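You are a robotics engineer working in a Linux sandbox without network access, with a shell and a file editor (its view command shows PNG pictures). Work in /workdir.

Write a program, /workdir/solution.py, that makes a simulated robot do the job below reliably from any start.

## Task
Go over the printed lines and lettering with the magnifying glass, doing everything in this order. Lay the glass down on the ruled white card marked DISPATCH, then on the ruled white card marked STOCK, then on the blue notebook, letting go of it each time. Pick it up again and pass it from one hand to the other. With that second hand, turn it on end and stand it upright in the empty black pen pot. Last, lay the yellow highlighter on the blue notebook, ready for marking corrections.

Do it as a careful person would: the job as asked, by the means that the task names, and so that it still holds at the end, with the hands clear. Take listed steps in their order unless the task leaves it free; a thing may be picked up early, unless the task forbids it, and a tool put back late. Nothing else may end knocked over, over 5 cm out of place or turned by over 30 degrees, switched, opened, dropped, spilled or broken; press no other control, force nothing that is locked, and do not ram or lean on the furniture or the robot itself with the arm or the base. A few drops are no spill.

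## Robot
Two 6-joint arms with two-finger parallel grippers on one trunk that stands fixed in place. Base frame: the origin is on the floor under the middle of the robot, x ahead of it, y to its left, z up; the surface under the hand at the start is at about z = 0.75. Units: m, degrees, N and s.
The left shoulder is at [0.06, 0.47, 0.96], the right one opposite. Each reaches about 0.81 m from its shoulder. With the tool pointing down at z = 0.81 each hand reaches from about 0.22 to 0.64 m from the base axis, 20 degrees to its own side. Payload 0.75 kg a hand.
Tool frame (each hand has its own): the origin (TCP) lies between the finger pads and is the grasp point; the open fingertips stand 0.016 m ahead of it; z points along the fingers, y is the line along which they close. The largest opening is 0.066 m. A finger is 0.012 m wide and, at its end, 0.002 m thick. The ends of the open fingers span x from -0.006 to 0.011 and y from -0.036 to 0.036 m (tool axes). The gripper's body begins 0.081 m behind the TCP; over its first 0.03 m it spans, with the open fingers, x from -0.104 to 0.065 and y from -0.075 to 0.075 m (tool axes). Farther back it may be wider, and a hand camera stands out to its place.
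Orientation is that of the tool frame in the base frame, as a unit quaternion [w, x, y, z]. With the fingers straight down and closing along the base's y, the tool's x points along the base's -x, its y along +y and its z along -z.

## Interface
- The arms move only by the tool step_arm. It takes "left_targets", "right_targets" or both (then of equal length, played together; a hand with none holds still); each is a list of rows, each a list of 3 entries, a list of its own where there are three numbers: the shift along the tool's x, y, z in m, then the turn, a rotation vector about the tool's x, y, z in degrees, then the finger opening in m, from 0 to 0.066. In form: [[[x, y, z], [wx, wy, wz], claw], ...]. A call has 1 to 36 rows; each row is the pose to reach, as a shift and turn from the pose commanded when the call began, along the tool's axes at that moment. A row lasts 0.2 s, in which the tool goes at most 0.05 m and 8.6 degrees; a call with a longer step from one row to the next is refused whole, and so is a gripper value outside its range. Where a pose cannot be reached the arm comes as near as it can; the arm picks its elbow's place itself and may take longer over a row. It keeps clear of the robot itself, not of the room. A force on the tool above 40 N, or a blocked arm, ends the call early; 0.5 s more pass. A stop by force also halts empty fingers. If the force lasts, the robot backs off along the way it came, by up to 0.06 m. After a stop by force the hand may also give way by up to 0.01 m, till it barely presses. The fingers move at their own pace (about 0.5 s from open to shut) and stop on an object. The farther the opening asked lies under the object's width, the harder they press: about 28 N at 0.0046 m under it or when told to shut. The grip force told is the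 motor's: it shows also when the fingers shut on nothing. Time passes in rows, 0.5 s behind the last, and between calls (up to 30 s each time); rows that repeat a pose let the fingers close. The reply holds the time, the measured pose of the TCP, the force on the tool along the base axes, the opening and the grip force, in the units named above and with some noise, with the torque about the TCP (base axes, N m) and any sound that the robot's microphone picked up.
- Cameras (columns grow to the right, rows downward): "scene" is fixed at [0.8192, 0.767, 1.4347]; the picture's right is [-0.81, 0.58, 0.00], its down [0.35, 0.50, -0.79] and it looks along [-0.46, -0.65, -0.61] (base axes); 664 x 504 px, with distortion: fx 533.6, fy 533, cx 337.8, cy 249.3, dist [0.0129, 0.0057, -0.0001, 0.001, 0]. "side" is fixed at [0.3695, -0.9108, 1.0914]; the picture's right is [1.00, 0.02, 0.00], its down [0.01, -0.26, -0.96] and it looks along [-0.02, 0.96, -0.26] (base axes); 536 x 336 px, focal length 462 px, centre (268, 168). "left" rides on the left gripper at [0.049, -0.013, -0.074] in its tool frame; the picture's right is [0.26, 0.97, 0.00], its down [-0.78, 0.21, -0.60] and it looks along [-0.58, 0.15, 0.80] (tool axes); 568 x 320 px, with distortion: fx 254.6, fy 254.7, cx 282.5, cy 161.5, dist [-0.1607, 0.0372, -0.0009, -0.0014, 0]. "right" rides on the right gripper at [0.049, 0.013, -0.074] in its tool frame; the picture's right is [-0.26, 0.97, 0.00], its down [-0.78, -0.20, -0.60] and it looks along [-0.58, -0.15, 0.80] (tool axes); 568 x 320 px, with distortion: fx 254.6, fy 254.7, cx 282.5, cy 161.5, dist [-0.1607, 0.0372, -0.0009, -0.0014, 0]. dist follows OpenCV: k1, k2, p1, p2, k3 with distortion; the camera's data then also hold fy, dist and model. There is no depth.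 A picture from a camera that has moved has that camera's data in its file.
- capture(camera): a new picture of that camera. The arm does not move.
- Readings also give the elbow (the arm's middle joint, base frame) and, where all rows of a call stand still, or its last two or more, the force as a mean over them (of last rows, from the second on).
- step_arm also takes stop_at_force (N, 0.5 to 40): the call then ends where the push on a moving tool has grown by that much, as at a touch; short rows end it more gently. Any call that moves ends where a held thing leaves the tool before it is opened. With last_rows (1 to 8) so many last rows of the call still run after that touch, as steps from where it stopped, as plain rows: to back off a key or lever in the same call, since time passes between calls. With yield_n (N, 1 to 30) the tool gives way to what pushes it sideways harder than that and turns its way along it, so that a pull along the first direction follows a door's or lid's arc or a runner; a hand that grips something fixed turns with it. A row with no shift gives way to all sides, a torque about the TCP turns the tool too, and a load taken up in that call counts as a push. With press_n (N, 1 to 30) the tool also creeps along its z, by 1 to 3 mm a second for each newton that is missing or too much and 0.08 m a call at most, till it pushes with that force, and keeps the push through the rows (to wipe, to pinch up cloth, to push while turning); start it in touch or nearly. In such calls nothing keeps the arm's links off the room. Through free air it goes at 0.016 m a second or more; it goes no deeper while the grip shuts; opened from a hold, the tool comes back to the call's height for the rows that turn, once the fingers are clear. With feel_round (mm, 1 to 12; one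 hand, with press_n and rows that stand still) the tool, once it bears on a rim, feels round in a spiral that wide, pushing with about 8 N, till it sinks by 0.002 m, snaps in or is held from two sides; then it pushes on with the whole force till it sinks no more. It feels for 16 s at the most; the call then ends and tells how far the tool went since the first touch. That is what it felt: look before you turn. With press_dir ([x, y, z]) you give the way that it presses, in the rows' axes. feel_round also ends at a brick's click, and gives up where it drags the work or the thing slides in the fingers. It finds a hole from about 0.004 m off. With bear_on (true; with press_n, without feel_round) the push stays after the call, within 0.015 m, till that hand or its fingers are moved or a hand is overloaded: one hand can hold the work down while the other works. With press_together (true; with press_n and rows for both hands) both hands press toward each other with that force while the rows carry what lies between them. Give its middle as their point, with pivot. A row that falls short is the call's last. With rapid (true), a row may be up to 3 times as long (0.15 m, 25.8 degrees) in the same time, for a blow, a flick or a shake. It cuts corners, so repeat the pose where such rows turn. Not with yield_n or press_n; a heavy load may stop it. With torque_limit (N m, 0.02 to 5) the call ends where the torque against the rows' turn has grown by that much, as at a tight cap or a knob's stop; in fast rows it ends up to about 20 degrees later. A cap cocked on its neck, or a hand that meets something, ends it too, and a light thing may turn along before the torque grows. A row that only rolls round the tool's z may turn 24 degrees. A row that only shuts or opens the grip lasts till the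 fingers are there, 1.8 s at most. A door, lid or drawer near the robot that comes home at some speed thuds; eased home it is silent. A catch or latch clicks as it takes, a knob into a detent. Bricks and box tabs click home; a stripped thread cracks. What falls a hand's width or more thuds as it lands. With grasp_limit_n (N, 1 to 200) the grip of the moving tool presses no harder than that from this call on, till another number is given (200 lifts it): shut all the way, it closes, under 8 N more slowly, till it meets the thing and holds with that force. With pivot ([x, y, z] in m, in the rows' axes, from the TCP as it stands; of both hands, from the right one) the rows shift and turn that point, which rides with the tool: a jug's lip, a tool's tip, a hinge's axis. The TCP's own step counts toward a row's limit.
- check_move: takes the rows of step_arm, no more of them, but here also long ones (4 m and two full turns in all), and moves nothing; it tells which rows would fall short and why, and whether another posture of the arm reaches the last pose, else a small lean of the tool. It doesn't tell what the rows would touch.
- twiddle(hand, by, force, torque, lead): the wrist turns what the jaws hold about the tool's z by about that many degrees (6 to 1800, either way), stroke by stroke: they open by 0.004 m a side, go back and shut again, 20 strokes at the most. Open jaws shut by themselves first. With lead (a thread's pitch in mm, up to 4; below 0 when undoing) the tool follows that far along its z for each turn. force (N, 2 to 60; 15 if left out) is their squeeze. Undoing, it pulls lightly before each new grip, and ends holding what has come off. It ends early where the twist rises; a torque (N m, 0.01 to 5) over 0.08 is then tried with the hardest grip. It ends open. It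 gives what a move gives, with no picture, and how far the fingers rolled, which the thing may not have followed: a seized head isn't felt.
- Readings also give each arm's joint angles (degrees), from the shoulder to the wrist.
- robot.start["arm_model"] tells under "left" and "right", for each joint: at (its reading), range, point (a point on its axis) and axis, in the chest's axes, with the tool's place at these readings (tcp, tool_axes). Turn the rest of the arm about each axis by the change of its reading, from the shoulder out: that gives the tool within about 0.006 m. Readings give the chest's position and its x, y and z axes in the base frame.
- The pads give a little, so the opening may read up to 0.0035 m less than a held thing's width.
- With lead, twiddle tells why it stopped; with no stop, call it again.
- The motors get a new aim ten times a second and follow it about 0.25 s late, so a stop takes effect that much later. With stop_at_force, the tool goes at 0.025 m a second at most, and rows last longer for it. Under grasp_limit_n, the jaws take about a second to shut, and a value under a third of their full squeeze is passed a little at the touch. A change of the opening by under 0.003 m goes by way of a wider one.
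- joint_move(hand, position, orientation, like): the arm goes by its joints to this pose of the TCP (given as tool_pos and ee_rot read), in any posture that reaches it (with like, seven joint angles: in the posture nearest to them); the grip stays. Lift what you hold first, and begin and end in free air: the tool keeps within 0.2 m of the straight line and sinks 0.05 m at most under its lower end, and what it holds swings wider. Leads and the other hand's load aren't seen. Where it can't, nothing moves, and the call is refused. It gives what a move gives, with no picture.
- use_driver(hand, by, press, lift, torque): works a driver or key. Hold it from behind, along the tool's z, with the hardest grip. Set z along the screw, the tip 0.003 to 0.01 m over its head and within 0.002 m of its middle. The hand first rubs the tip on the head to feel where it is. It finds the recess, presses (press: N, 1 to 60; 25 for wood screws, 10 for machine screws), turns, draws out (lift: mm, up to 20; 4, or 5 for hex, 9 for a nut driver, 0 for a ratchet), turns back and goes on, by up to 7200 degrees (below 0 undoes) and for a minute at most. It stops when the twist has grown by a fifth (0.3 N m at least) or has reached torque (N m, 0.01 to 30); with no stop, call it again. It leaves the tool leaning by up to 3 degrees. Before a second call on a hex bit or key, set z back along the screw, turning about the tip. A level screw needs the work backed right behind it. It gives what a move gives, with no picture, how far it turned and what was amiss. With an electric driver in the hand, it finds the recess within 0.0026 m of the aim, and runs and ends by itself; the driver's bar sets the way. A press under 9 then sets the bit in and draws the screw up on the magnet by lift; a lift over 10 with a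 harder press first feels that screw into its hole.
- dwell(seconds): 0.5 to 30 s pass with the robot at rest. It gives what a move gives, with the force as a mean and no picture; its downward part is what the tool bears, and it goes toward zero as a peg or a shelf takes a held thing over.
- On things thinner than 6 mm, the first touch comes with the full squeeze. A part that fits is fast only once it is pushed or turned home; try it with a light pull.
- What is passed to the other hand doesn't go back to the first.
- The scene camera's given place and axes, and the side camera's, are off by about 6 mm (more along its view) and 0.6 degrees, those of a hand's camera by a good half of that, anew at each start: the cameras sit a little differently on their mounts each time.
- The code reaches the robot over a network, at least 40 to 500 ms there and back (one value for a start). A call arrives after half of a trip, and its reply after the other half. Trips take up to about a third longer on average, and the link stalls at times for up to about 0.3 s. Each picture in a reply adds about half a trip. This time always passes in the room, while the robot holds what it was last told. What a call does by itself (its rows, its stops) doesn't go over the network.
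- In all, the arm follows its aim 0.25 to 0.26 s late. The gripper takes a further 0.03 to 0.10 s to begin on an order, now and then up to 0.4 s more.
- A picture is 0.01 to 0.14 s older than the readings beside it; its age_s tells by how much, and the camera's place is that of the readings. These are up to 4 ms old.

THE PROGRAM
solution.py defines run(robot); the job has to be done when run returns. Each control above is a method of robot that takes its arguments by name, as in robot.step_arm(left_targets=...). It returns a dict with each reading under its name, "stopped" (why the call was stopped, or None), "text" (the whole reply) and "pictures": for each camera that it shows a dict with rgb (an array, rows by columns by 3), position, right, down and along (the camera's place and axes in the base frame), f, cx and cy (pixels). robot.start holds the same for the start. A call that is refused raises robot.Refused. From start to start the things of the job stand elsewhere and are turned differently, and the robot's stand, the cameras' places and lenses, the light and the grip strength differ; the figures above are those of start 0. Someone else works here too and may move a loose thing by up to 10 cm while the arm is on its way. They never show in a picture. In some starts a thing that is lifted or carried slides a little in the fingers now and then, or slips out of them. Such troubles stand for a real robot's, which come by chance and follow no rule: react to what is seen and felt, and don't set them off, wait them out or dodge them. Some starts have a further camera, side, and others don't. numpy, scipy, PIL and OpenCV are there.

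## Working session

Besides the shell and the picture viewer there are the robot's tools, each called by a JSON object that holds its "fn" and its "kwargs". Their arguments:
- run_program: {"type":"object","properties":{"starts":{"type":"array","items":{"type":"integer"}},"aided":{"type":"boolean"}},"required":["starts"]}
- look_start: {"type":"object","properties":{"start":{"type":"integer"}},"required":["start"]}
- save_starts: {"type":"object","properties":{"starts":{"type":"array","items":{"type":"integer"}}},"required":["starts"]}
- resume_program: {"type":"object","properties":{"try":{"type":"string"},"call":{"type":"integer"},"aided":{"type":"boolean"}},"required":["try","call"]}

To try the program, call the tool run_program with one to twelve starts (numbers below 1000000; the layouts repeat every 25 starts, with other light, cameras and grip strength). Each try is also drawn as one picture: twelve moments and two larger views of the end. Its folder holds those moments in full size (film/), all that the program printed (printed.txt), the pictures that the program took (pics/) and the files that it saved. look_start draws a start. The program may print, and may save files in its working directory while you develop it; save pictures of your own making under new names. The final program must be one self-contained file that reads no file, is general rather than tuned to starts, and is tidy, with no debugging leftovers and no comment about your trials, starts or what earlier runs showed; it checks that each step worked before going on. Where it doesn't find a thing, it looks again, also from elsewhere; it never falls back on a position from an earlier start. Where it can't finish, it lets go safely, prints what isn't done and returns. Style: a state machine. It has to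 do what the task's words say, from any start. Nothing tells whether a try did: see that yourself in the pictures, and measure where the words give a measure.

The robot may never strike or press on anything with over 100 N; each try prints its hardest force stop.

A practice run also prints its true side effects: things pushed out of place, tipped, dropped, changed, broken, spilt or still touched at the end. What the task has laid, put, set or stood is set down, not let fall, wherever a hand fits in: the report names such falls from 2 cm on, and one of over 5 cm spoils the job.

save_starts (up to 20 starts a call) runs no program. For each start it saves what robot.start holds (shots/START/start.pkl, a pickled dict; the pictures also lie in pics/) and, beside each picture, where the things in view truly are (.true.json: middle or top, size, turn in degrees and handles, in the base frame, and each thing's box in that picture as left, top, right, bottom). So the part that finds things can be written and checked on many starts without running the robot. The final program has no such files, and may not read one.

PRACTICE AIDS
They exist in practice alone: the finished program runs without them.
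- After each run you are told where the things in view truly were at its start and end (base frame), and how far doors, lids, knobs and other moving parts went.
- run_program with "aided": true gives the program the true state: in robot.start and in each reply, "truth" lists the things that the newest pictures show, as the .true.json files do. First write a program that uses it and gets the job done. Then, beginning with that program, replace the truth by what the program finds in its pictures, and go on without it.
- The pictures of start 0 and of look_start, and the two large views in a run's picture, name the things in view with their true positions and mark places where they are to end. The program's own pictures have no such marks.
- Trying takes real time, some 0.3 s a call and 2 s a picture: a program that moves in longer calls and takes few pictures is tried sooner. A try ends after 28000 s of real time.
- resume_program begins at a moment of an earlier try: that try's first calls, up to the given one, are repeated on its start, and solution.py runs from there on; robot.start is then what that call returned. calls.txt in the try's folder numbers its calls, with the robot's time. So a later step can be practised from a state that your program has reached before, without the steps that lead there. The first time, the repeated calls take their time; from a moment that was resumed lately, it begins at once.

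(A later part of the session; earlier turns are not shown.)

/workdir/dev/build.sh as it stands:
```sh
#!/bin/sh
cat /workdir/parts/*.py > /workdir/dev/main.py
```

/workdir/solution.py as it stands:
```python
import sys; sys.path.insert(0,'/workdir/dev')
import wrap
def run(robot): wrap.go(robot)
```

```bash
cd /workdir; cat parts/10_base.py parts/40_arm.py
```

```text
"""Go over two cards and a notebook with a magnifying glass, stand it in the pen pot, lay out the highlighter.

The arms' readings are some degrees off, so the program first calibrates both arms and the scene camera on the
cards and the notebook, whose sizes it knows.  The job itself is a state machine (class Job): every state looks
before it moves, looks again afterwards, and names the state that is to follow.
"""
import itertools
import math
from collections import namedtuple

import cv2
import numpy as np
from scipy.spatial.transform import Rotation

TABLE = 0.75
DESK = (0.14, 0.86, -0.52, 0.62)        # x and y range in which things are looked for
SHELF_FRONT, SHELF_TOP = 0.21, 0.89     # the robot's own stand
FULL_OPENING = 0.066
FINGERTIP = 0.016                       # how far the fingertips stand ahead of the TCP
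FINGER_EDGES = (-0.006, 0.011)          # and how far they span along the tool's x

CARD_SIZE = (0.127, 0.076)
BOOK_SIZE, BOOK_HEIGHT = (0.210, 0.148), 0.0125
POT_RADIUS, POT_HEIGHT, POT_FLOOR = 0.04, 0.098, 0.004
MARKER_LENGTH, MARKER_RADIUS = 0.122, 0.0085

# The glass's frame: origin in its middle, x from the handle to the lens, z along the lens's normal.
GLASS_HALF, GLASS_HEIGHT = 0.095, 0.009
RING_AT, RING_RADIUS = 0.0535, 0.0415
TIP = np.array((-GLASS_HALF, 0, 0))     # the end of the handle


# ---------------------------------------------------------------------------------------------------- geometry

def pose(rotation=None, position=(0, 0, 0)):
    result = np.eye(4)
    if rotation is not None:
        result[:3, :3] = rotation
    result[:3, 3] = position
    return result


def inverse(frame):
    return pose(frame[:3, :3].T, -frame[:3, :3].T @ frame[:3, 3])


def squared(frame):
    """The frame with its axes made exactly square to each other."""
    u, _, vt = np.linalg.svd(frame[:3, :3])
    return pose(u @ vt, frame[:3, 3])


def apply(frame, points):
    return np.asarray(points, float) @ frame[:3, :3].T + frame[:3, 3]


def shifted(frame, shift):
    return pose(frame[:3, :3], frame[:3, 3] + shift)


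def raised(frame, height):
    return shifted(frame, (0, 0, height))


def backed(frame, distance):
    """The tool drawn back along its own axis."""
    return shifted(frame, -distance * frame[:3, 2])


def turn(vector):
    return cv2.Rodrigues(np.array(vector, float))[0]


def turn_vector(rotation):
    return Rotation.from_matrix(rotation).as_rotvec()


def turn_y(angle):
    c, s = math.cos(angle), math.sin(angle)
    return np.array([[c, 0, s], [0, 1, 0], [-s, 0, c]])


def turn_z(angle):
    c, s = math.cos(angle), math.sin(angle)
    return np.array([[c, -s, 0], [s, c, 0], [0, 0, 1]])


def pointing(heading, lean=0.0):
    """Tool orientation with the fingers down and leaning toward the heading, which the hand camera faces."""
    return turn_z(heading) @ turn_y(math.pi - lean)


def lying(x, y, yaw, z):
    return pose(turn_z(yaw), (x, y, z))


def yaw_of(frame):
    return math.atan2(frame[1, 0], frame[0, 0])


def wrapped(angle, period=2 * math.pi):
    return (angle + period / 2) % period - period / 2


def apart(a, b):
    """Level distance between two frames."""
    return math.hypot(a[0, 3] - b[0, 3], a[1, 3] - b[1, 3])


def unit(vectors):
    return vectors / (np.linalg.norm(vectors, axis=-1, keepdims=True) + 1e-12)


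def grid(*axes):
    return np.array(list(itertools.product(*axes)), float)


JOINTS = [0, 1, 3, 4, 5, 6]             # the third of the seven joint readings is a dummy


class Kinematics:
    """Waist, shoulder, elbow and a spherical wrist, measured off the arm model."""

    def __init__(self, start, side):
        model = start["arm_model"][side]
        chest = np.array(start["chest position"])
        points = np.array(model["point"]) + chest
        at = np.radians(model["at"])
        self.limits = np.radians(model["range"])[JOINTS]
        self.sense = math.copysign(1, model["axis"][0][2])
        self.shoulder = points[1]
        rise = turn_z(self.sense * at[0]).T @ (points[3] - points[1])
        self.upper = np.linalg.norm(rise)
        self.crook = math.atan2(rise[0], rise[2]) - at[1]
        self.fore = np.linalg.norm(points[5] - points[3])
        self.hand = np.linalg.norm(model["tcp"] + chest - points[5])

    def chain(self, q):
        """Elbow, wrist and tool frame."""
        waist = turn_z(self.sense * q[0])
        elbow = self.shoulder + self.upper * (waist @ turn_y(q[1] + self.crook))[:, 2]
        forearm = waist @ turn_y(q[1] + q[2])
        wrist = elbow + self.fore * forearm[:, 2]
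        tool = forearm @ turn_z(self.sense * q[3]) @ turn_y(q[4]) @ turn_z(self.sense * q[5])
        return elbow, wrist, pose(tool, wrist + self.hand * tool[:, 2])

    def forward(self, q):
        return self.chain(q)[2]

    def solve(self, tool, bend=1):
        """Joint angles with the wrist bent down (1) or up (-1), and the reach left over (below 0: it falls short)."""
        to_wrist = tool[:3, 3] - self.hand * tool[:3, 2] - self.shoulder
        span = math.sqrt(to_wrist @ to_wrist)
        a, b = self.upper, self.fore
        spare = a + b - 0.006 - span
        span = min(max(span, 0.1), a + b - 0.006)
        waist = math.atan2(to_wrist[1], to_wrist[0])
        upper = (math.atan2(math.hypot(to_wrist[0], to_wrist[1]), to_wrist[2])
                 - math.acos((a * a + span * span - b * b) / (2 * a * span)))
        fore = upper + math.pi - math.acos((a * a + b * b - span * span) / (2 * a * b))
        m = (turn_z(waist) @ turn_y(fore)).T @ tool[:3, :3]
        q = np.array([self.sense * waist, upper - self.crook, fore - upper + self.crook,
                      self.sense * math.atan2(bend * m[1, 2], bend * m[0, 2]),
                      bend * math.acos(min(1.0, max(-1.0, m[2, 2]))),
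                      self.sense * math.atan2(bend * m[2, 1], -bend * m[2, 0])])
        return q, spare

    def margin(self, q):
        """Angle to the nearest joint limit."""
        return min((q - self.limits[:, 0]).min(), (self.limits[:, 1] - q).min())

    def bearing(self, point):
        return math.atan2(point[1] - self.shoulder[1], point[0] - self.shoulder[0])


# ---------------------------------------------------------------------------------------------------- arms

class Setback(Exception):
    """A step did not work; the job goes on by way of its recovery state."""


class Lost(Setback):
    """A thing is not to be seen where it should be."""


class Dropped(Setback):
    def __init__(self, name, side, frame):
        super().__init__(f"the {name} slipped out of the {side} hand")
        self.name, self.frame = name, frame


Load = namedtuple("Load", "name frame")     # what a hand holds, and its frame in the tool's
LIFTING_LAG = np.radians((0, 2.4, 1.1, 0, 0, 0))    # how far the joints stay behind while they lift the arm


class Arm:
    """One arm, moved in true poses: the calibrated offsets and the lag of the soft joints are allowed for."""

    def __init__(self, robot, side, calibration):
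        self.robot, self.side, self.calibration = robot, side, calibration
        self.kin = Kinematics(robot.start, side)
        self.note(robot.start)
        self.command = self.measured
        self.in_step = False                # whether self.command is known to be what the robot was told
        self.claw = FULL_OPENING
        self.load = None

    def note(self, reply):
        w, x, y, z = reply[self.side + "_ee_rot"]
        self.measured = pose(Rotation.from_quat((x, y, z, w)).as_matrix(), reply[self.side + "_tool_pos"])
        self.reading = np.radians(reply[self.side + "_joint angles"])[JOINTS]
        self.opening = reply[self.side + "_grip_width"]
        self.support = reply[self.side + "_contact_force"][2]

    @property
    def joints(self):
        return self.reading + self.calibration.offsets(self.side)

    @property
    def tool(self):
        return self.kin.forward(self.joints) @ inverse(self.kin.forward(self.reading)) @ self.measured

    @property
    def bend(self):
        return 1 if self.reading[4] >= 0 else -1

    def posture(self, tool, bend=1):
        """The joint readings at which the tool truly has that pose, and the reach left over."""
        q, spare = self.kin.solve(tool, bend)
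        return q - self.calibration.offsets(self.side), spare

    def play(self, poses, openings):
        """One call of commanded poses; returns why the tool did not get there, or None."""
        lag = self.command[:3, 3] - self.measured[:3, 3]
        steps = [inverse(self.command) @ frame for frame in poses]
        rows = [[step[:3, 3].tolist(), np.degrees(turn_vector(step[:3, :3])).tolist(), float(opening)]
                for step, opening in zip(steps, np.clip(openings, 0, FULL_OPENING))]
        reply = self.robot.step_arm(**{self.side + "_targets": rows})
        self.note(reply)
        self.command = squared(poses[-1])
        distance, angle = gap(self.command, self.measured)
        failure = reply["stopped"] or ("it fell short" if distance > 0.07 or angle > 0.22 else None)
        if failure:
            self.command, self.in_step = shifted(self.measured, lag), False
        return failure

    def send(self, poses):
        """Play a path, and check that the tool got there and still holds its load."""
        for first in range(0, len(poses), 20):
            self.check(self.play(poses[first:first + 20], [self.claw] * 20))

    def check(self, failure=None):
        if self.load and self.opening < 0.003:
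            load, self.load = self.load, None
            raise Dropped(load.name, self.side, self.tool @ load.frame)
        if failure:
            raise Setback(f"the {self.side} arm did not get there: {failure}")

    def jump(self, tool, q):
        """Go to an absolute pose by the joints, in the posture nearest to q; returns whether the robot found a way."""
        x, y, z, w = Rotation.from_matrix(tool[:3, :3]).as_quat()
        try:
            reply = self.robot.joint_move(hand=self.side, position=tool[:3, 3].tolist(), orientation=[w, x, y, z],
                                          like=np.degrees(np.insert(q, 2, 0)).tolist())
        except self.robot.Refused:
            return False
        self.note(reply)
        self.command, self.in_step = (self.measured, False) if reply["stopped"] else (tool, True)
        self.check(reply["stopped"])
        return True

    def swing(self, goal):
        """Go to a posture along a straight line in the joints, leading those that lift the arm by their friction."""
        if not self.in_step:
            self.jump(self.measured, self.reading)
        lead = np.where(np.abs(goal - self.reading) < 0.02, 0.5, goal < self.reading) * LIFTING_LAG
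        line = np.linspace(self.reading, goal, 25)[1:] - lead
        if np.abs(line[:, 4]).min() < 0.15 and self.jump(self.kin.forward(line[-1]), line[-1]):
            return                      # rows are only the second choice where the wrist is straight
        pace = (0.026, 0.10) if self.load else (0.04, 0.125)
        self.send(paced([self.command] + [self.kin.forward(q) for q in line], *pace))

    def reach(self, target, pace=0.015):
        """Go straight to a true pose near by, commanding as far beyond it as the tool now lags."""
        nominal = self.kin.forward(self.posture(target, self.bend)[0])
        goal = pose(self.command[:3, :3] @ self.measured[:3, :3].T @ nominal[:3, :3],
                    nominal[:3, 3] + self.command[:3, 3] - self.measured[:3, 3])
        self.send(paced([self.command, goal], pace, 0.07))

    def settle(self, target, tolerance=0.002):
        for _ in range(4):
            distance, angle = gap(self.tool, target)
            if distance < tolerance and angle < 0.02:
                break
            self.reach(target)

    def back_off(self, distance):
        self.reach(within_reach(self.kin, backed(self.tool, distance), self.bend))

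    def rise(self, z):
        """Straight up; the shoulder's slack is taken up first, or the wrist would start alone and drag the fingers."""
        if self.in_step and self.tool[2, 3] < z - 0.008:
            self.send([self.kin.forward(self.reading - LIFTING_LAG * (0, 1, 0.5, 0, 0, 0))])
        for _ in range(2):
            tool = self.tool
            if tool[2, 3] < z - 0.008:
                self.reach(within_reach(self.kin, raised(tool, z - tool[2, 3]), self.bend))

    def lower(self, target):
        """Come down on a pose in short steps; returns how far above it the tool came to rest.

        A touch shows as a tool that stays while the upward force grows beyond what friction gives in free air.
        """
        friction = 6.0
        for _ in range(24):
            above = self.tool[2, 3] - target[2, 3]
            if above < 0.001:
                break
            step = min(0.016, above - 0.005) if above > 0.009 else above
            self.reach(raised(target, above - step), 0.006)
            sunk = above - (self.tool[2, 3] - target[2, 3])
            if sunk > 0.8 * step and step > 0.004:
                friction = min(max(friction, self.support), friction + 2)
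            elif self.support > friction + 4.5:
                relief = np.clip(self.measured[2, 3] - self.command[2, 3] + 0.002, 0.003, 0.01)
                self.send([raised(self.command, relief)])
                break
        return self.tool[2, 3] - target[2, 3]

    def set_claw(self, opening, rows=3):
        """Move the fingers evenly, with the tool at rest."""
        self.claw = opening
        if self.play([self.command] * (rows + 1), [*np.linspace(self.opening, opening, rows + 1)[1:], opening]):
            self.play([self.command] * 3, [opening] * 3)


def gap(a, b):
    """Distance and angle between two poses."""
    return np.linalg.norm(a[:3, 3] - b[:3, 3]), np.linalg.norm(turn_vector(a[:3, :3].T @ b[:3, :3]))


def paced(poses, distance, angle):
    """Evenly spaced poses along a path, no farther from each other than that distance and angle."""
    lengths = [max(d / distance, a / angle, 1e-6) for d, a in map(gap, poses, poses[1:])]
    marks = np.r_[0, np.cumsum(lengths)]
    result = []
    for at in np.interp(np.linspace(0, marks[-1], math.ceil(marks[-1]) + 1)[1:], marks, np.arange(len(marks))):
        index = min(int(at), len(poses) - 2)
        step = inverse(poses[index]) @ poses[index + 1]
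        result.append(poses[index] @ pose(turn((at - index) * turn_vector(step[:3, :3])), (at - index) * step[:3, 3]))
    return result


def within_reach(kin, tool, bend):
    """The pose, drawn in toward the shoulder if the arm would have to stretch fully."""
    spare = kin.solve(tool, bend)[1]
    inward = unit((kin.shoulder - tool[:3, 3]) * (1, 1, 0))
    return shifted(tool, 1.2 * max(0.008 - spare, 0) * inward)
```

```bash
cd /workdir; cut -c1-230 runs/034_start215/log.txt | sed -n 1,90p; echo ......; cut -c1-230 runs/034_start219/log.txt | sed -n 1,80p
```

```text
survey done=0 call=0 t=0 cpu=1
   look 0 scene dns
   look 1 right dn
   look 2 right n
   look 3 right n
   look 4 right n
   look 5 right n
   look 6 left ds
   look 7 left dns
   look 8 left dns
   look 9 left n
   look 10 left ds
   look 11 left ds
   look 12 scene dns
   find pot [618.  280.8 750.4] err [ 4.  -3.2  0.4  0. ] 
   find glass [281.4  77.8 759.2] err [ 2.4 -5.2  0.2 -3.5] 
   find marker [ 280.8 -317.9  761.3] err [ 2.8 -1.9  3.3  0. ] 
   cal dispatch [ 3.7 -2.8  0.6  0. ] stock [ 3.3 -2.3  0.6 -0.6] notebook [ 2.7 -0.7  6.8 -0.4] tab 0.7503 [-0.7 -0.   0.1  2.1 -1.2 -0.4] [ 1.3 -0.  -0.  -4.9 -0.9 -2.1]
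locate done=0 call=28 t=61 cpu=45
   look 13 left ds
   find glass [284.7  81.1 759.1] err [ 5.7 -1.9  0.1  2.8] 
choose_grip done=0 call=30 t=95 cpu=47
   grip left [ 40.7   0.  -91.4] 1 ['dispatch', 'stock', 'notebook']
grasp done=0 call=30 t=95 cpu=48
   look 14 left n
   find glass [284.9  79.3 758.4] err [ 5.9 -3.7 -0.6  1.8] 
   lower left 30.7/-2 25.6/2 10.1/6 9.8/10 9.6/14 9.7/8 err [ 0.1 -1.3  9.7] 0.3 q [  57   51   66    6   86 -162]
   claw left 0.0499 -> 0.0
PRINT Setback: the left hand closed to 0.000 m, which is not the glass
recover done=0 call=42 t=123 cpu=50
locate done=0 call=45 t=130 cpu=50
   look 15 left n
   find glass [288.3  27.4 759.4] err [ 4.3 -2.6  0.4  1.5] 
choose_grip done=0 call=47 t=132 cpu=51
   grip left [ 25.9  -0.  -96.6] -1 ['dispatch', 'stock', 'notebook']
grasp done=0 call=47 t=132 cpu=52
   look 16 left n
   find glass [288.9  27.7 757.4] err [ 4.9 -2.3 -1.6  1.6] 
   lower left 31.0/0 25.8/4 8.4/3 0.1/4 err [-0.9  1.4  0.1] 0.6 q [62 55 59  2 82 14]
   claw left 0.0501 -> 0.0163
carry done=0 call=60 t=159 cpu=54
   look 17 left s
   look 18 scene dns
   find pot [616.9 281.2 751.3] err [ 2.9 -2.8  1.3  0. ] 
lay done=0 call=66 t=170 cpu=57
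   lower left 51.9/5 36.0/4 21.5/5 4.4/4 -0.1/5 err [-1.8 -1.2 -0.1] 0.2 q [ 14  34 100  19  41 102]
   claw left 0.0163 -> 0.0226
check_laid done=0 call=75 t=188 cpu=57
   look 19 left d
   find glass [495.6 313.8 759.4] err [ 1.6 -1.2  0.4  0.3] 
choose_grip done=1 call=77 t=190 cpu=59
   grip left [ 40.7   0.  -91.4] 1 ['stock', 'notebook']
grasp done=1 call=77 t=190 cpu=60
   look 20 left ds
   find glass [496.  314.2 758. ] err [ 2.  -0.8 -1.   0.1] 
   lower left 35.4/4 23.0/7 5.8/5 0.0/5 err [-2.2  1.5  0. ] 0.5 q [ 10  34 104  32  40 -93]
   claw left 0.0495 -> 0.0172
carry done=1 call=89 t=217 cpu=62
   look 21 left 
   look 22 scene dns
   find pot [616.3 281.1 750.4] err [ 2.3 -2.9  0.4  0. ] 
lay done=1 call=92 t=222 cpu=65
   lower left 65.6/3 50.8/4 34.5/4 18.2/5 4.4/4 0.8/5 err [ 3.  -1.2  0.8] 0.8 q [  25   29  114   16   58 -152]
   claw left 0.0172 -> 0.0232
check_laid done=1 call=102 t=240 cpu=65
   look 23 left ns
   find glass [310.7 286.6 759.2] err [ 2.7 -2.4  0.2 -0.3] 
choose_grip done=2 call=104 t=243 cpu=67
   grip left [ 40.7   0.  -91.4] 1 ['notebook']
grasp done=2 call=104 t=243 cpu=67
   look 24 left s
   find glass [311.7 287.1 757.9] err [ 3.7 -1.9 -1.1 -0. ] 
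   lower left 42.0/5 26.4/5 9.6/5 4.5/6 0.5/6 err [ 0.9 -0.7  0.5] 0.6 q [  26   29  114   16   58 -152]
   claw left 0.0503 -> 0.017
carry done=2 call=116 t=266 cpu=69
   look 25 left 
   look 26 scene dns
   find pot [616.  281.4 750.2] err [ 2.  -2.6  0.2  0. ] 
lay done=2 call=119 t=271 cpu=71
   lower left 55.4/5 38.7/4 16.5/4 6.4/4 1.8/3 1.1/4 0.9/6 err [ 0.8 -2.3  0.9] 0.6 q [ 64  55  59  12  46 -34]
   claw left 0.017 -> 0.0225
check_laid done=2 call=130 t=291 cpu=71
   look 27 left 
   find glass [ 309.3 -119.6  773.2] err [ 4.3  0.4  1.2 -2.6] 
   look 28 right n
   look 29 scene dns
   find pot [616.1 281.5 750.3] err [ 2.1 -2.5  0.3  0. ] 
   find glass [ 307.1 -121.2  771.9] err [ 2.1 -1.2 -0.1 -0. ] 
choose_grip done=3 call=136 t=303 cpu=79
   grip right [   0.    0. -100.] 1 []
......
survey done=0 call=0 t=0 cpu=1
   look 0 scene dns
   look 1 right dn
   look 2 right n
   look 3 right n
   look 4 right n
   look 5 right n
   look 6 left d
   look 7 left dns
   look 8 left dn
   look 9 left dn
   look 10 left d
   look 11 left d
   look 12 scene dns
   find pot [561.2 449.9 750.6] err [ 6.2 -7.1  0.6  0. ] 
   find glass [322.6 148.5 761. ] err [ 2.6 -4.5  2.  -0.6] 
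   find marker [ 337.4 -282.6  761.2] err [ 0.4 -4.6  3.2 -0.4] 
   cal dispatch [ 4.  -6.7  0.7 -0.3] stock [ 5.4 -4.6  0.7 -1. ] notebook [ 1.1 -7.9  6.9 -0.2] tab 0.7504 [-0.3 -0.1  0.2  2.6 -2.6 -0. ] [-0.6  0.2 -0.4  0.2  1.7 -1.7]
locate done=0 call=29 t=55 cpu=44
   look 13 left d
   find glass [322.  148.4 757.4] err [ 2.  -4.6 -1.6 -0.9] 
choose_grip done=0 call=31 t=88 cpu=46
   grip left [   0.    0. -100.] 1 ['dispatch', 'stock', 'notebook']
grasp done=0 call=31 t=88 cpu=47
   look 14 left ds
   find glass [322.1 148.3 759. ] err [ 2.1 -4.7  0.  -0.2] 
   lower left 49.4/3 34.2/4 19.5/5 5.4/5 0.0/4 err [-0.4  0.2  0. ] 0.2 q [ 52  31 105  -2  47  47]
   claw left 0.0499 -> 0.0001
PRINT Setback: the left hand closed to 0.000 m, which is not the glass
recover done=0 call=40 t=105 cpu=49
locate done=0 call=45 t=112 cpu=49
   look 15 left d
   find glass [350.3  58.4 757.5] err [ 3.3 -6.6 -1.5  0.4] 
choose_grip done=0 call=47 t=114 cpu=51
   grip left [   0.    0. -100.] 1 ['dispatch', 'stock', 'notebook']
grasp done=0 call=47 t=114 cpu=52
   look 16 left d
   find glass [348.4  58.3 759. ] err [ 1.4 -6.7 -0.  -1.1] 
   lower left 54.5/5 40.2/4 24.1/5 5.6/5 -1.0/4 err [-1.1  1.4 -1. ] 0.6 q [56 44 79 -2 60 87]
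   claw left 0.0499 -> 0.0167
carry done=0 call=58 t=133 cpu=54
   look 17 left 
   look 18 scene ds
   find pot [561.1 450.9 752.1] err [ 6.1 -6.1  2.1  0. ] 
lay done=0 call=63 t=138 cpu=57
   lower left 50.7/4 34.1/3 18.5/4 4.9/4 0.5/4 err [0.2 0.3 0.5] 0.4 q [30 45 77 -2 60 45]
   claw left 0.0167 -> 0.0232
check_laid done=0 call=72 t=153 cpu=57
   look 19 left ds
   find glass [504.4 216.4 756.7] err [ 2.4 -6.6 -2.3 -0.6] 
choose_grip done=1 call=74 t=155 cpu=59
   grip left [ 40.7   0.  -91.4] 1 ['stock', 'notebook']
grasp done=1 call=74 t=155 cpu=60
   look 20 left d
   find glass [504.2 216.1 755.9] err [ 2.2 -6.9 -3.1 -0.5] 
   lower left 52.3/3 39.1/5 23.3/5 7.8/6 -0.4/5 err [ 0.2  1.2 -0.4] 0.4 q [ 38  38  95 -34  39  76]
   claw left 0.05 -> 0.0172
carry done=1 call=86 t=177 cpu=62
   look 21 left ns
   look 22 scene dn
   find pot [560.9 451.  750.6] err [ 5.9 -6.   0.6  0. ] 
lay done=1 call=92 t=187 cpu=65
   lower left 54.2/6 38.0/5 22.0/6 5.1/3 -0.4/6 err [-2.5  0.7 -0.4] 0.8 q [   9   21  132   25   48 -148]
   claw left 0.0171 -> 0.0228
check_laid done=1 call=101 t=202 cpu=65
   look 23 left ns
   find glass [283.8 356.2 757.4] err [ 6.8 -3.8 -1.6 -0.6] 
choose_grip done=2 call=103 t=204 cpu=67
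   grip left [ 40.7   0.  -91.4] 1 ['notebook']
grasp done=2 call=103 t=204 cpu=67
   look 24 left 
   find glass [283.8 356.6 756.9] err [ 6.8 -3.4 -2.1 -0.7] 
   lower left 42.0/6 25.4/5 8.8/6 0.2/6 err [-0.9  0.   0.2] 0.1 q [  10   20  133   24   47 -148]
   claw left 0.0502 -> 0.0169
carry done=2 call=114 t=224 cpu=70
   look 25 left n
   look 26 scene dns
   find pot [561.2 451.4 750.8] err [ 6.2 -5.6  0.8  0. ] 
lay done=2 call=117 t=229 cpu=72
   lower left 54.7/3 37.9/4 19.5/2 3.8/2 3.8/4 0.6/6 err [ 0.9 -0.3  0.6] 0.5 q [62 56 56 -4 46  3]
```

```bash
cd /workdir; sh dev/build.sh; cp dev/main.py solution.py; python3 -c "import solution; print('ok')"; grep -n "truth\|open(\|pickle\|json" solution.py; md5sum solution.py dev/main.py
```

```text
ok
7d36de3cdf92aa3a544ffad621b8fb4a  solution.py
7d36de3cdf92aa3a544ffad621b8fb4a  dev/main.py
```

{"fn": "run_program", "kwargs": {"starts": [300,301,302,303,304,305,306,307,308,309,310,311], "aided": false}}

```text
start 300: the program ran to its end; ended at 388 s after 233 calls; force stops 0; side effects: none; picture: runs/035_start300/film.png
truly, at the start (base frame, m): magnifying glass middle [0.34, 0.123, 0.759], turned 58.0 degrees; dispatch card middle [0.587, 0.184, 0.75], turned 82.0 degrees; index card middle [0.385, 0.265, 0.75], turned -136.0 degrees; notebook middle [0.39, -0.12, 0.756], turned -90.0 degrees; pen pot middle [0.647, 0.425, 0.799], turned 120.0 degrees; highlighter middle [0.273, -0.301, 0.758], turned 1.0 degrees; letter scale tare button middle [0.529, -0.07, 0.769], slid to -0.0 (shut 0.0, open 0.002); letter scale middle [0.615, -0.015, 0.759], turned -90.0 degrees; strip of staples middle [0.697, 0.173, 0.753], turned -90.0 degrees
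truly, at the end (base frame, m): magnifying glass middle [0.667, 0.412, 0.842], turned -31.0 degrees; dispatch card middle [0.587, 0.184, 0.75], turned 82.0 degrees; index card middle [0.385, 0.265, 0.75], turned -136.0 degrees; notebook middle [0.39, -0.12, 0.756], turned -90.0 degrees; pen pot middle [0.647, 0.425, 0.799], turned 120.0 degrees; highlighter middle [0.388, -0.123, 0.771], turned 0.0 degrees
truly, parts that move: letter scale tare button slides from 0 (shut) to 2 (open) mm: -0 at the start, -0 to -0 on the way, -0 at the end
Setback: the left hand closed to 0.000 m, which is not the glass
The job is done.

start 301: the program ran to its end; ended at 389 s after 226 calls; force stops 0; side effects: none; picture: runs/035_start301/film.png
truly, at the start (base frame, m): magnifying glass middle [0.379, 0.069, 0.759], turned 157.0 degrees; dispatch card middle [0.611, 0.241, 0.75], turned -4.0 degrees; index card middle [0.353, 0.302, 0.75], turned 174.0 degrees; notebook middle [0.422, -0.148, 0.756], turned 90.0 degrees; pen pot middle [0.604, 0.383, 0.799], turned -23.0 degrees; highlighter middle [0.323, -0.314, 0.758], turned 61.0 degrees; letter scale tare button middle [0.579, -0.07, 0.769], slid to -0.0 (shut 0.0, open 0.002)
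truly, at the end (base frame, m): magnifying glass middle [0.619, 0.365, 0.842], turned -42.0 degrees; dispatch card middle [0.611, 0.241, 0.75], turned -4.0 degrees; index card middle [0.353, 0.302, 0.75], turned 174.0 degrees; notebook middle [0.422, -0.149, 0.756], turned 90.0 degrees; pen pot middle [0.604, 0.383, 0.799], turned -23.0 degrees; highlighter middle [0.416, -0.146, 0.771], turned 15.0 degrees
truly, parts that move: letter scale tare button slides from 0 (shut) to 2 (open) mm: -0 at the start, -0 to -0 on the way, -0 at the end
The job is done.

start 302: the program ran to its end; ended at 380 s after 236 calls; force stops 0; side effects: none; picture: runs/035_start302/film.png
truly, at the start (base frame, m): magnifying glass middle [0.284, 0.016, 0.759], turned 97.0 degrees; dispatch card middle [0.435, 0.212, 0.75], turned 98.0 degrees; index card middle [0.293, 0.185, 0.75], turned -170.0 degrees; notebook middle [0.369, -0.183, 0.756], turned 91.0 degrees; pen pot middle [0.61, 0.146, 0.799], turned -35.0 degrees; highlighter middle [0.365, -0.314, 0.758], turned -21.0 degrees; letter scale tare button middle [0.529, -0.12, 0.769], slid to -0.0 (shut 0.0, open 0.002)
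truly, at the end (base frame, m): magnifying glass middle [0.598, 0.167, 0.841], turned 130.0 degrees; dispatch card middle [0.444, 0.212, 0.75], turned 97.0 degrees; index card middle [0.293, 0.185, 0.75], turned -170.0 degrees; notebook middle [0.372, -0.181, 0.756], turned 91.0 degrees; pen pot middle [0.61, 0.147, 0.799], turned -35.0 degrees; highlighter middle [0.378, -0.177, 0.771], turned 0.0 degrees
truly, parts that move: letter scale tare button slides from 0 (shut) to 2 (open) mm: -0 at the start, -0 to -0 on the way, -0 at the end
Setback: the marker is no longer seen where it was
The job is done.

start 303: the program ran to its end; ended at 440 s after 256 calls; force stops 0; side effects: none; picture: runs/035_start303/film.png
truly, at the start (base frame, m): magnifying glass middle [0.482, 0.025, 0.759], turned 87.0 degrees; dispatch card middle [0.6, 0.096, 0.75], turned -174.0 degrees; index card middle [0.425, 0.189, 0.75], turned 157.0 degrees; notebook middle [0.44, -0.17, 0.756], turned -90.0 degrees; pen pot middle [0.615, 0.352, 0.799], turned -60.0 degrees; highlighter middle [0.322, -0.33, 0.758], turned 137.0 degrees; letter scale tare button middle [0.579, -0.12, 0.769], slid to -0.0 (shut 0.0, open 0.002); letter scale middle [0.665, -0.065, 0.759], turned -90.0 degrees
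truly, at the end (base frame, m): magnifying glass middle [0.598, 0.368, 0.842], turned 137.0 degrees; dispatch card middle [0.6, 0.096, 0.75], turned -174.0 degrees; index card middle [0.425, 0.189, 0.75], turned 157.0 degrees; notebook middle [0.44, -0.167, 0.756], turned -90.0 degrees; pen pot middle [0.615, 0.352, 0.799], turned -60.0 degrees; highlighter middle [0.441, -0.173, 0.771], turned 179.0 degrees
truly, parts that move: letter scale tare button slides from 0 (shut) to 2 (open) mm: -0 at the start, -0 to -0 on the way, -0 at the end
Setback: the right hand closed to 0.000 m, which is not the marker
The job is done.

start 304: the program ran to its end; ended at 467 s after 230 calls; force stops 0; side effects: none; picture: runs/035_start304/film.png
truly, at the start (base frame, m): magnifying glass middle [0.362, 0.077, 0.759], turned -127.0 degrees; dispatch card middle [0.512, 0.209, 0.75], turned 92.0 degrees; index card middle [0.295, 0.253, 0.75], turned -162.0 degrees; notebook middle [0.32, -0.15, 0.756], turned 85.0 degrees; pen pot middle [0.675, 0.399, 0.799], turned 45.0 degrees; highlighter middle [0.311, -0.308, 0.758], turned 124.0 degrees; letter scale tare button middle [0.529, -0.07, 0.769], slid to -0.0 (shut 0.0, open 0.002)
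truly, at the end (base frame, m): magnifying glass middle [0.692, 0.384, 0.842], turned -33.0 degrees; dispatch card middle [0.512, 0.209, 0.75], turned 91.0 degrees; index card middle [0.295, 0.253, 0.75], turned -162.0 degrees; notebook middle [0.322, -0.15, 0.756], turned 85.0 degrees; pen pot middle [0.675, 0.399, 0.799], turned 45.0 degrees; highlighter middle [0.325, -0.148, 0.771], turned 180.0 degrees
truly, parts that move: letter scale tare button slides from 0 (shut) to 2 (open) mm: -0 at the start, -0 to -0 on the way, -0 at the end; second socket switch turns from -7 (shut) to 7 (open) degrees: 7 at the start, 7 to 7 on the way, 7 at the end; socket switch turns from -7 (shut) to 7 (open) degrees: -7 at the start, -7 to -7 on the way, -7 at the end
The job is done.

start 305: the program ran to its end; ended at 377 s after 223 calls; force stops 0; side effects: none; picture: runs/035_start305/film.png
truly, at the start (base frame, m): magnifying glass middle [0.312, 0.074, 0.759], turned -132.0 degrees; dispatch card middle [0.54, 0.229, 0.75], turned 6.0 degrees; index card middle [0.296, 0.298, 0.75], turned 158.0 degrees; notebook middle [0.305, -0.161, 0.756], turned -88.0 degrees; pen pot middle [0.452, 0.353, 0.799], turned -113.0 degrees; highlighter middle [0.289, -0.33, 0.758], turned 38.0 degrees; letter scale tare button middle [0.479, -0.07, 0.769], slid to -0.0 (shut 0.0, open 0.002); letter scale middle [0.565, -0.015, 0.759], turned -90.0 degrees
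truly, at the end (base frame, m): magnifying glass middle [0.465, 0.333, 0.841], turned -45.0 degrees; dispatch card middle [0.547, 0.225, 0.75], turned 6.0 degrees; index card middle [0.296, 0.298, 0.75], turned 158.0 degrees; notebook middle [0.307, -0.162, 0.756], turned -89.0 degrees; pen pot middle [0.452, 0.353, 0.799], turned -113.0 degrees; highlighter middle [0.304, -0.167, 0.771], turned 14.0 degrees
truly, parts that move: letter scale tare button slides from 0 (shut) to 2 (open) mm: -0 at the start, -0 to -0 on the way, -0 at the end
The job is done.

start 306: the program ran to its end; ended at 423 s after 217 calls; force stops 0; side effects: none; picture: runs/035_start306/film.png
truly, at the start (base frame, m): magnifying glass middle [0.328, 0.096, 0.759], turned -7.0 degrees; dispatch card middle [0.563, 0.15, 0.75], turned -3.0 degrees; index card middle [0.363, 0.249, 0.75], turned -116.0 degrees; notebook middle [0.333, -0.094, 0.756], turned -66.0 degrees; pen pot middle [0.602, 0.266, 0.799], turned -128.0 degrees; highlighter middle [0.363, -0.317, 0.758], turned -126.0 degrees; letter scale tare button middle [0.529, -0.07, 0.769], slid to -0.0 (shut 0.0, open 0.002); letter scale middle [0.615, -0.015, 0.759], turned -90.0 degrees
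truly, at the end (base frame, m): magnifying glass middle [0.61, 0.243, 0.842], turned -58.0 degrees; dispatch card middle [0.561, 0.156, 0.75], turned -3.0 degrees; index card middle [0.363, 0.249, 0.75], turned -116.0 degrees; notebook middle [0.334, -0.092, 0.756], turned -66.0 degrees; pen pot middle [0.603, 0.265, 0.799], turned -128.0 degrees; highlighter middle [0.332, -0.1, 0.771], turned -150.0 degrees
truly, parts that move: letter scale tare button slides from 0 (shut) to 2 (open) mm: -0 at the start, -0 to -0 on the way, -0 at the end; socket switch turns from -7 (shut) to 7 (open) degrees: -7 at the start, -7 to -7 on the way, -7 at the end
The job is done.

start 307: the program ran to its end; ended at 373 s after 216 calls; force stops 0; side effects: none; picture: runs/035_start307/film.png
truly, at the start (base frame, m): magnifying glass middle [0.314, 0.091, 0.759], turned -2.0 degrees; dispatch card middle [0.534, 0.174, 0.75], turned -98.0 degrees; index card middle [0.438, 0.296, 0.75], turned 94.0 degrees; notebook middle [0.359, -0.157, 0.756], turned 89.0 degrees; pen pot middle [0.599, 0.43, 0.799], turned 126.0 degrees; highlighter middle [0.347, -0.3, 0.758], turned 47.0 degrees; letter scale tare button middle [0.529, -0.07, 0.769], slid to -0.0 (shut 0.0, open 0.002)
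truly, at the end (base frame, m): magnifying glass middle [0.619, 0.418, 0.841], turned -38.0 degrees; dispatch card middle [0.533, 0.174, 0.75], turned -98.0 degrees; index card middle [0.44, 0.296, 0.75], turned 94.0 degrees; notebook middle [0.358, -0.151, 0.756], turned 89.0 degrees; pen pot middle [0.6, 0.43, 0.799], turned 126.0 degrees; highlighter middle [0.356, -0.152, 0.771], turned 14.0 degrees
truly, parts that move: letter scale tare button slides from 0 (shut) to 2 (open) mm: -0 at the start, -0 to -0 on the way, -0 at the end
The job is done.

start 308: the program ran to its end; ended at 368 s after 210 calls; force stops 0; side effects: none; picture: runs/035_start308/film.png
truly, at the start (base frame, m): magnifying glass middle [0.335, 0.153, 0.759], turned -180.0 degrees; dispatch card middle [0.52, 0.209, 0.75], turned 11.0 degrees; index card middle [0.384, 0.359, 0.75], turned -102.0 degrees; notebook middle [0.366, -0.013, 0.756], turned -94.0 degrees; pen pot middle [0.551, 0.354, 0.799], turned -75.0 degrees; highlighter middle [0.436, -0.181, 0.758], turned -170.0 degrees; letter scale tare button middle [0.529, -0.02, 0.769], slid to -0.0 (shut 0.0, open 0.002); letter scale middle [0.615, 0.035, 0.759], turned -90.0 degrees
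truly, at the end (base frame, m): magnifying glass middle [0.567, 0.336, 0.842], turned -50.0 degrees; dispatch card middle [0.52, 0.208, 0.75], turned 11.0 degrees; index card middle [0.386, 0.359, 0.75], turned -102.0 degrees; notebook middle [0.367, -0.006, 0.756], turned -94.0 degrees; pen pot middle [0.552, 0.353, 0.799], turned -76.0 degrees; highlighter middle [0.363, -0.014, 0.771], turned -178.0 degrees
truly, parts that move: letter scale tare button slides from 0 (shut) to 2 (open) mm: -0 at the start, -0 to -0 on the way, -0 at the end
The job is done.

start 309: the program ran to its end; ended at 401 s after 235 calls; force stops 0; side effects: none; picture: runs/035_start309/film.png
truly, at the start (base frame, m): magnifying glass middle [0.342, 0.046, 0.759], turned 1.0 degrees; dispatch card middle [0.608, 0.189, 0.75], turned -123.0 degrees; index card middle [0.343, 0.328, 0.75], turned 42.0 degrees; notebook middle [0.312, -0.095, 0.756], turned -89.0 degrees; pen pot middle [0.49, 0.389, 0.799], turned -118.0 degrees; highlighter middle [0.295, -0.31, 0.758], turned -33.0 degrees; letter scale tare button middle [0.529, -0.07, 0.769], slid to -0.0 (shut 0.0, open 0.002); letter scale middle [0.615, -0.015, 0.759], turned -90.0 degrees; strip of staples middle [0.697, 0.173, 0.753], turned -90.0 degrees
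truly, at the end (base frame, m): magnifying glass middle [0.502, 0.369, 0.841], turned -45.0 degrees; dispatch card middle [0.599, 0.184, 0.75], turned -123.0 degrees; index card middle [0.344, 0.328, 0.75], turned 43.0 degrees; notebook middle [0.312, -0.095, 0.756], turned -89.0 degrees; pen pot middle [0.49, 0.389, 0.799], turned -118.0 degrees; highlighter middle [0.309, -0.097, 0.771], turned 1.0 degrees
truly, parts that move: letter scale tare button slides from 0 (shut) to 2 (open) mm: -0 at the start, -0 to -0 on the way, -0 at the end
Setback: the glass slipped out of the left hand
The job is done.

start 310: the program ran to its end; ended at 388 s after 233 calls; force stops 0; side effects: none; picture: runs/035_start310/film.png
truly, at the start (base frame, m): magnifying glass middle [0.341, 0.181, 0.759], turned -101.0 degrees; dispatch card middle [0.498, 0.188, 0.75], turned 9.0 degrees; index card middle [0.267, 0.371, 0.75], turned -96.0 degrees; notebook middle [0.34, -0.07, 0.756], turned -90.0 degrees; pen pot middle [0.506, 0.359, 0.799], turned -113.0 degrees; highlighter middle [0.34, -0.244, 0.758], turned -140.0 degrees; letter scale tare button middle [0.479, -0.02, 0.769], slid to -0.0 (shut 0.0, open 0.002); letter scale middle [0.565, 0.035, 0.759], turned -90.0 degrees; strip of staples middle [0.647, 0.223, 0.753], turned -90.0 degrees; open staple box middle [0.655, 0.21, 0.755], turned -90.0 degrees; strip of staples middle [0.661, 0.223, 0.753], turned -90.0 degrees; strip of staples middle [0.652, 0.196, 0.753], turned -90.0 degrees
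truly, at the end (base frame, m): magnifying glass middle [0.507, 0.356, 0.849], turned -127.0 degrees; dispatch card middle [0.498, 0.188, 0.75], turned 9.0 degrees; index card middle [0.267, 0.371, 0.75], turned -96.0 degrees; notebook middle [0.34, -0.07, 0.756], turned -90.0 degrees; pen pot middle [0.506, 0.359, 0.799], turned -113.0 degrees; highlighter middle [0.337, -0.074, 0.771], turned -164.0 degrees
truly, parts that move: letter scale tare button slides from 0 (shut) to 2 (open) mm: -0 at the start, -0 to -0 on the way, -0 at the end
Setback: the left hand closed to 0.000 m, which is not the glass
The job is done.

start 311: the program ran to its end; ended at 373 s after 208 calls; force stops 0; side effects: none; picture: runs/035_start311/film.png
truly, at the start (base frame, m): magnifying glass middle [0.329, 0.135, 0.759], turned 50.0 degrees; dispatch card middle [0.49, 0.231, 0.75], turned 71.0 degrees; index card middle [0.29, 0.21, 0.75], turned -90.0 degrees; notebook middle [0.336, -0.107, 0.756], turned 11.0 degrees; pen pot middle [0.601, 0.43, 0.799], turned -142.0 degrees; highlighter middle [0.281, -0.306, 0.758], turned 12.0 degrees; letter scale tare button middle [0.479, -0.07, 0.769], slid to -0.0 (shut 0.0, open 0.002); letter scale middle [0.565, -0.015, 0.759], turned -90.0 degrees
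truly, at the end (base frame, m): magnifying glass middle [0.599, 0.424, 0.849], turned -123.0 degrees; dispatch card middle [0.491, 0.231, 0.75], turned 72.0 degrees; index card middle [0.29, 0.21, 0.75], turned -90.0 degrees; notebook middle [0.336, -0.107, 0.756], turned 11.0 degrees; pen pot middle [0.601, 0.43, 0.799], turned -142.0 degrees; highlighter middle [0.34, -0.11, 0.771], turned 90.0 degrees
truly, parts that move: letter scale tare button slides from 0 (shut) to 2 (open) mm: -0 at the start, -0 to -0 on the way, -0 at the end; second socket switch turns from -7 (shut) to 7 (open) degrees: 7 at the start, 7 to 7 on the way, 7 at the end; socket switch turns from -7 (shut) to 7 (open) degrees: -7 at the start, -7 to -7 on the way, -7 at the end
The job is done.
```

View /workdir/runs/035_start300/film.png

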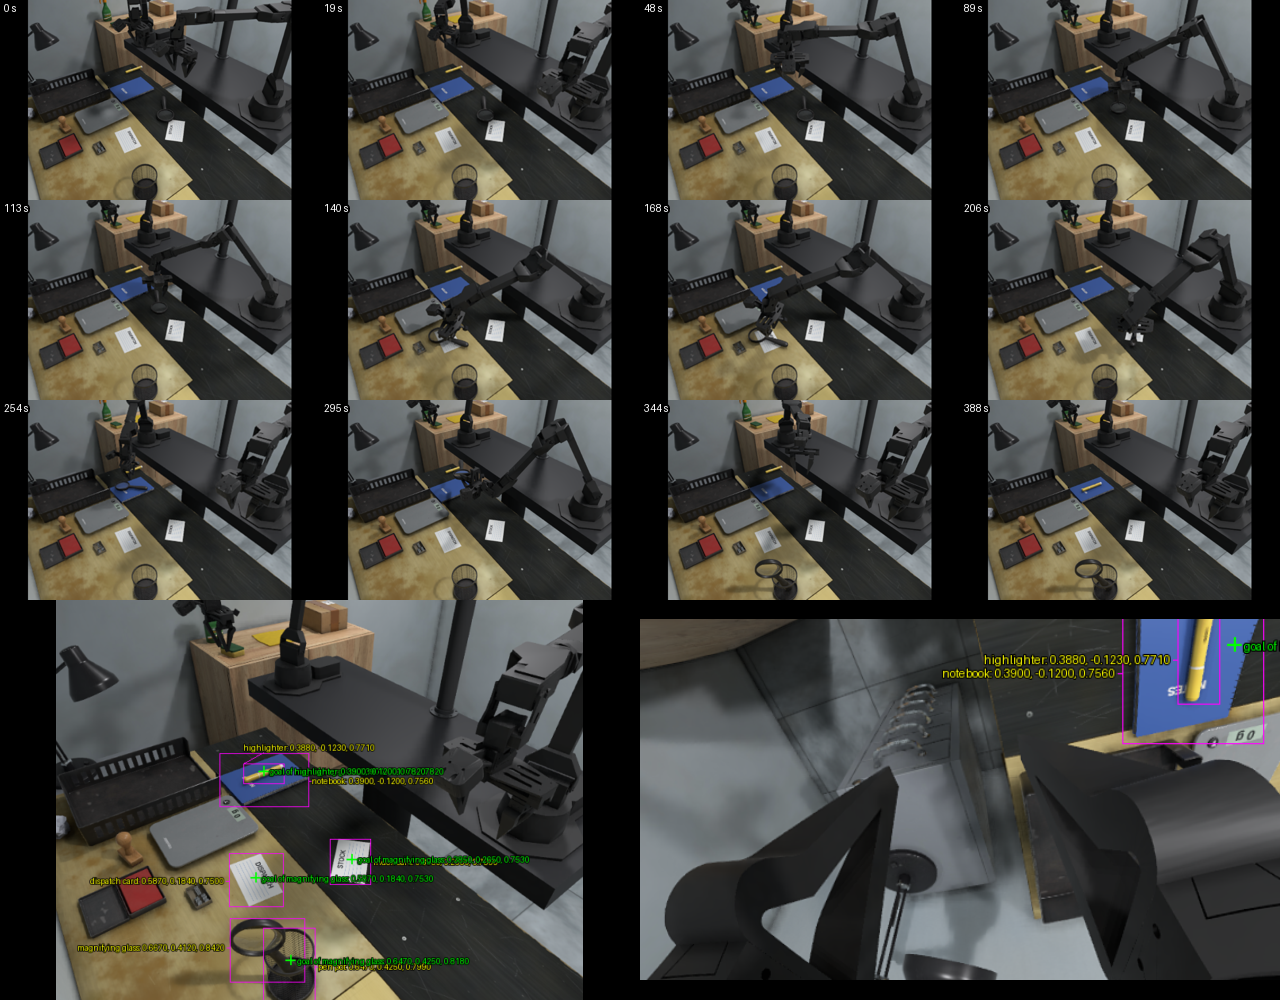

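```bash
cd /workdir; ls runs/035_start300 runs/035_start300/film; ls runs/035_start300/pics | head -150 | tr '\n' ' '; sed -n 1,60p runs/035_start300/calls.txt | cut -c1-160
```

```text
runs/035_start300:
calls.txt
film
film.png
pics
printed.txt
solution.py

runs/035_start300/film:
00_0s.png
01_19s.png
02_48s.png
03_89s.png
04_113s.png
05_140s.png
06_168s.png
07_206s.png
08_254s.png
09_295s.png
10_344s.png
11_388s.png
000_left.json 000_left.png 000_right.json 000_right.png 000_scene.json 000_scene.png 000_side.json 000_side.png 001_scene.json 001_scene.png 007_right.json 007_right.png 009_right.json 009_right.png 012_right.json 012_right.png 015_right.json 015_right.png 017_right.json 017_right.png 021_left.json 021_left.png 024_left.json 024_left.png 026_left.json 026_left.png 029_left.json 029_left.png 031_left.json 031_left.png 034_left.json 034_left.png 035_scene.json 035_scene.png 038_left.json 038_left.png 042_left.json 042_left.png 059_left.json 059_left.png 063_left.json 063_left.png 081_left.json 081_left.png 082_scene.json 082_scene.png 101_left.json 101_left.png 105_left.json 105_left.png 118_left.json 118_left.png 119_scene.json 119_scene.png 132_left.json 132_left.png 136_left.json 136_left.png 150_left.json 150_left.png 151_scene.json 151_scene.png 164_left.json 164_left.png 169_right.json 169_right.png 180_scene.json 180_scene.png 185_left.json 185_left.png 186_right.json 186_right.png 196_scene.json 196_scene.png 200_left.json 200_left.png 201_right.json 201_right.png 202_scene.json 202_scene.png 213_left.json 213_left.png 214_right.json 214_right.png 215_scene.json 215_scene.png 231_left.json 231_left.png 232_right.json 232_right.png 233_scene.json 233_scene.png 235_right.json 235_right.png 238_right.json 238_right.png 249_right.json 249_right.png 250_scene.json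 250_scene.png 261_right.json 261_right.png 263_scene.json 263_scene.png 1 0.1 s capture
2 1.7 s joint_move
3 3.9 s step_arm
4 4.7 s joint_move
5 7.2 s step_arm
6 7.3 s capture
7 10.5 s step_arm
8 10.6 s capture
9 13.9 s step_arm
10 14.0 s capture
11 19.4 s step_arm
12 19.5 s capture
13 24.0 s step_arm
14 24.1 s capture
15 28.2 s step_arm
16 29.8 s step_arm
17 29.8 s capture
18 33.6 s step_arm
19 33.7 s capture
20 37.3 s step_arm
21 37.3 s capture
22 40.4 s step_arm
23 40.5 s capture
24 44.2 s step_arm
25 44.3 s capture
26 48.4 s step_arm
27 48.5 s capture
28 49.3 s capture
29 78.3 s step_arm
30 78.3 s capture
31 82.3 s step_arm
32 84.1 s step_arm
33 84.2 s capture
34 87.0 s step_arm
35 88.1 s step_arm
36 89.3 s step_arm
37 90.5 s step_arm
38 91.4 s step_arm
39 92.2 s step_arm
40 94.8 s step_arm
41 96.8 s step_arm
42 98.2 s step_arm
43 99.0 s step_arm
44 100.0 s step_arm
45 101.4 s step_arm
46 103.5 s step_arm
47 103.5 s capture
48 106.7 s step_arm
49 108.7 s step_arm
50 108.8 s capture
51 112.1 s step_arm
52 113.3 s step_arm
53 114.5 s step_arm
54 115.6 s step_arm
55 116.5 s step_arm
56 117.3 s step_arm
57 119.4 s step_arm
58 120.2 s step_arm
59 121.8 s step_arm
60 122.5 s step_arm
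```

```bash
cd /workdir; cat > dev/sheet.py <<'EOF'
import sys, glob, os, re
from PIL import Image, ImageDraw
def rows_for(run):
    pics = sorted((int(os.path.basename(p)[:3]), os.path.basename(p)[4:-4], p) for p in glob.glob(run + '/pics/*.png'))
    pics = [p for p in pics if p[0] > 0]
    scenes = [i for i, p in enumerate(pics) if p[1] == 'scene']
    after = scenes[1]
    out = []
    i = after + 1
    while i < len(pics) - 2:
        a, b, c = pics[i:i + 3]
        lone = pics[i - 1][0] != a[0] - 1
        if lone and a[1] != 'scene' and b[1] == 'scene' and b[0] == a[0] + 1 and c[1] != 'scene' and c[0] - b[0] >= 8:
            out.append(c)
        i += 1
    trio = [pics[i:i + 3] for i in range(after + 1, len(pics) - 2)
            if pics[i][1] == 'left' and pics[i + 1][1] == 'right' and pics[i + 1][0] == pics[i][0] + 1]
    return out, trio, pics
W, H = 284, 160
runs = sys.argv[2:]
sheet = Image.new('RGB', (W * 7, H * len(runs)))
for r, run in enumerate(runs):
    lays, trio, pics = rows_for(run)
    items = lays[:3] + [trio[0][0], trio[-1][1]] + lays[3:][-1:] + [pics[-1]]
    print(run, [p[0] for p in lays], [t[0][0] for t in trio])
    for c, p in enumerate(items[:7]):
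        im = Image.open(p[2]).convert('RGB'); im.thumbnail((W, H))
        ImageDraw.Draw(im).text((2, 2), f"{run[-3:]} {p[0]} {p[1]}", fill=(255, 255, 0))
        sheet.paste(im, (c * W, r * H))
sheet.save(sys.argv[1])
EOF
python3 dev/sheet.py view/s035a.png runs/035_start30[0-5]; python3 dev/sheet.py view/s035b.png runs/035_start30[6-9] runs/035_start31[01]
```

```text
runs/035_start300 [101, 132, 164, 261] [185, 200, 213, 231]
runs/035_start301 [78, 110, 153, 253] [177, 191, 204, 221]
runs/035_start302 [77, 111, 148, 265] [170, 187, 201, 221]
runs/035_start303 [76, 109, 137, 171, 284] [192, 206, 219, 235]
runs/035_start304 [71, 104, 148, 257] [177, 195, 208, 226]
runs/035_start305 [73, 106, 153, 249] [175, 189, 201, 217]
runs/035_start306 [81, 114, 146, 245] [169, 183, 195, 213]
runs/035_start307 [70, 102, 144, 244] [166, 181, 195, 212]
runs/035_start308 [73, 104, 136, 236] [159, 174, 187, 205]
runs/035_start309 [73, 108, 161, 264] [189, 204, 217, 234]
runs/035_start310 [97, 130, 160, 260] [183, 197, 210, 228]
runs/035_start311 [72, 105, 134, 234] [156, 171, 176, 187, 204]
```

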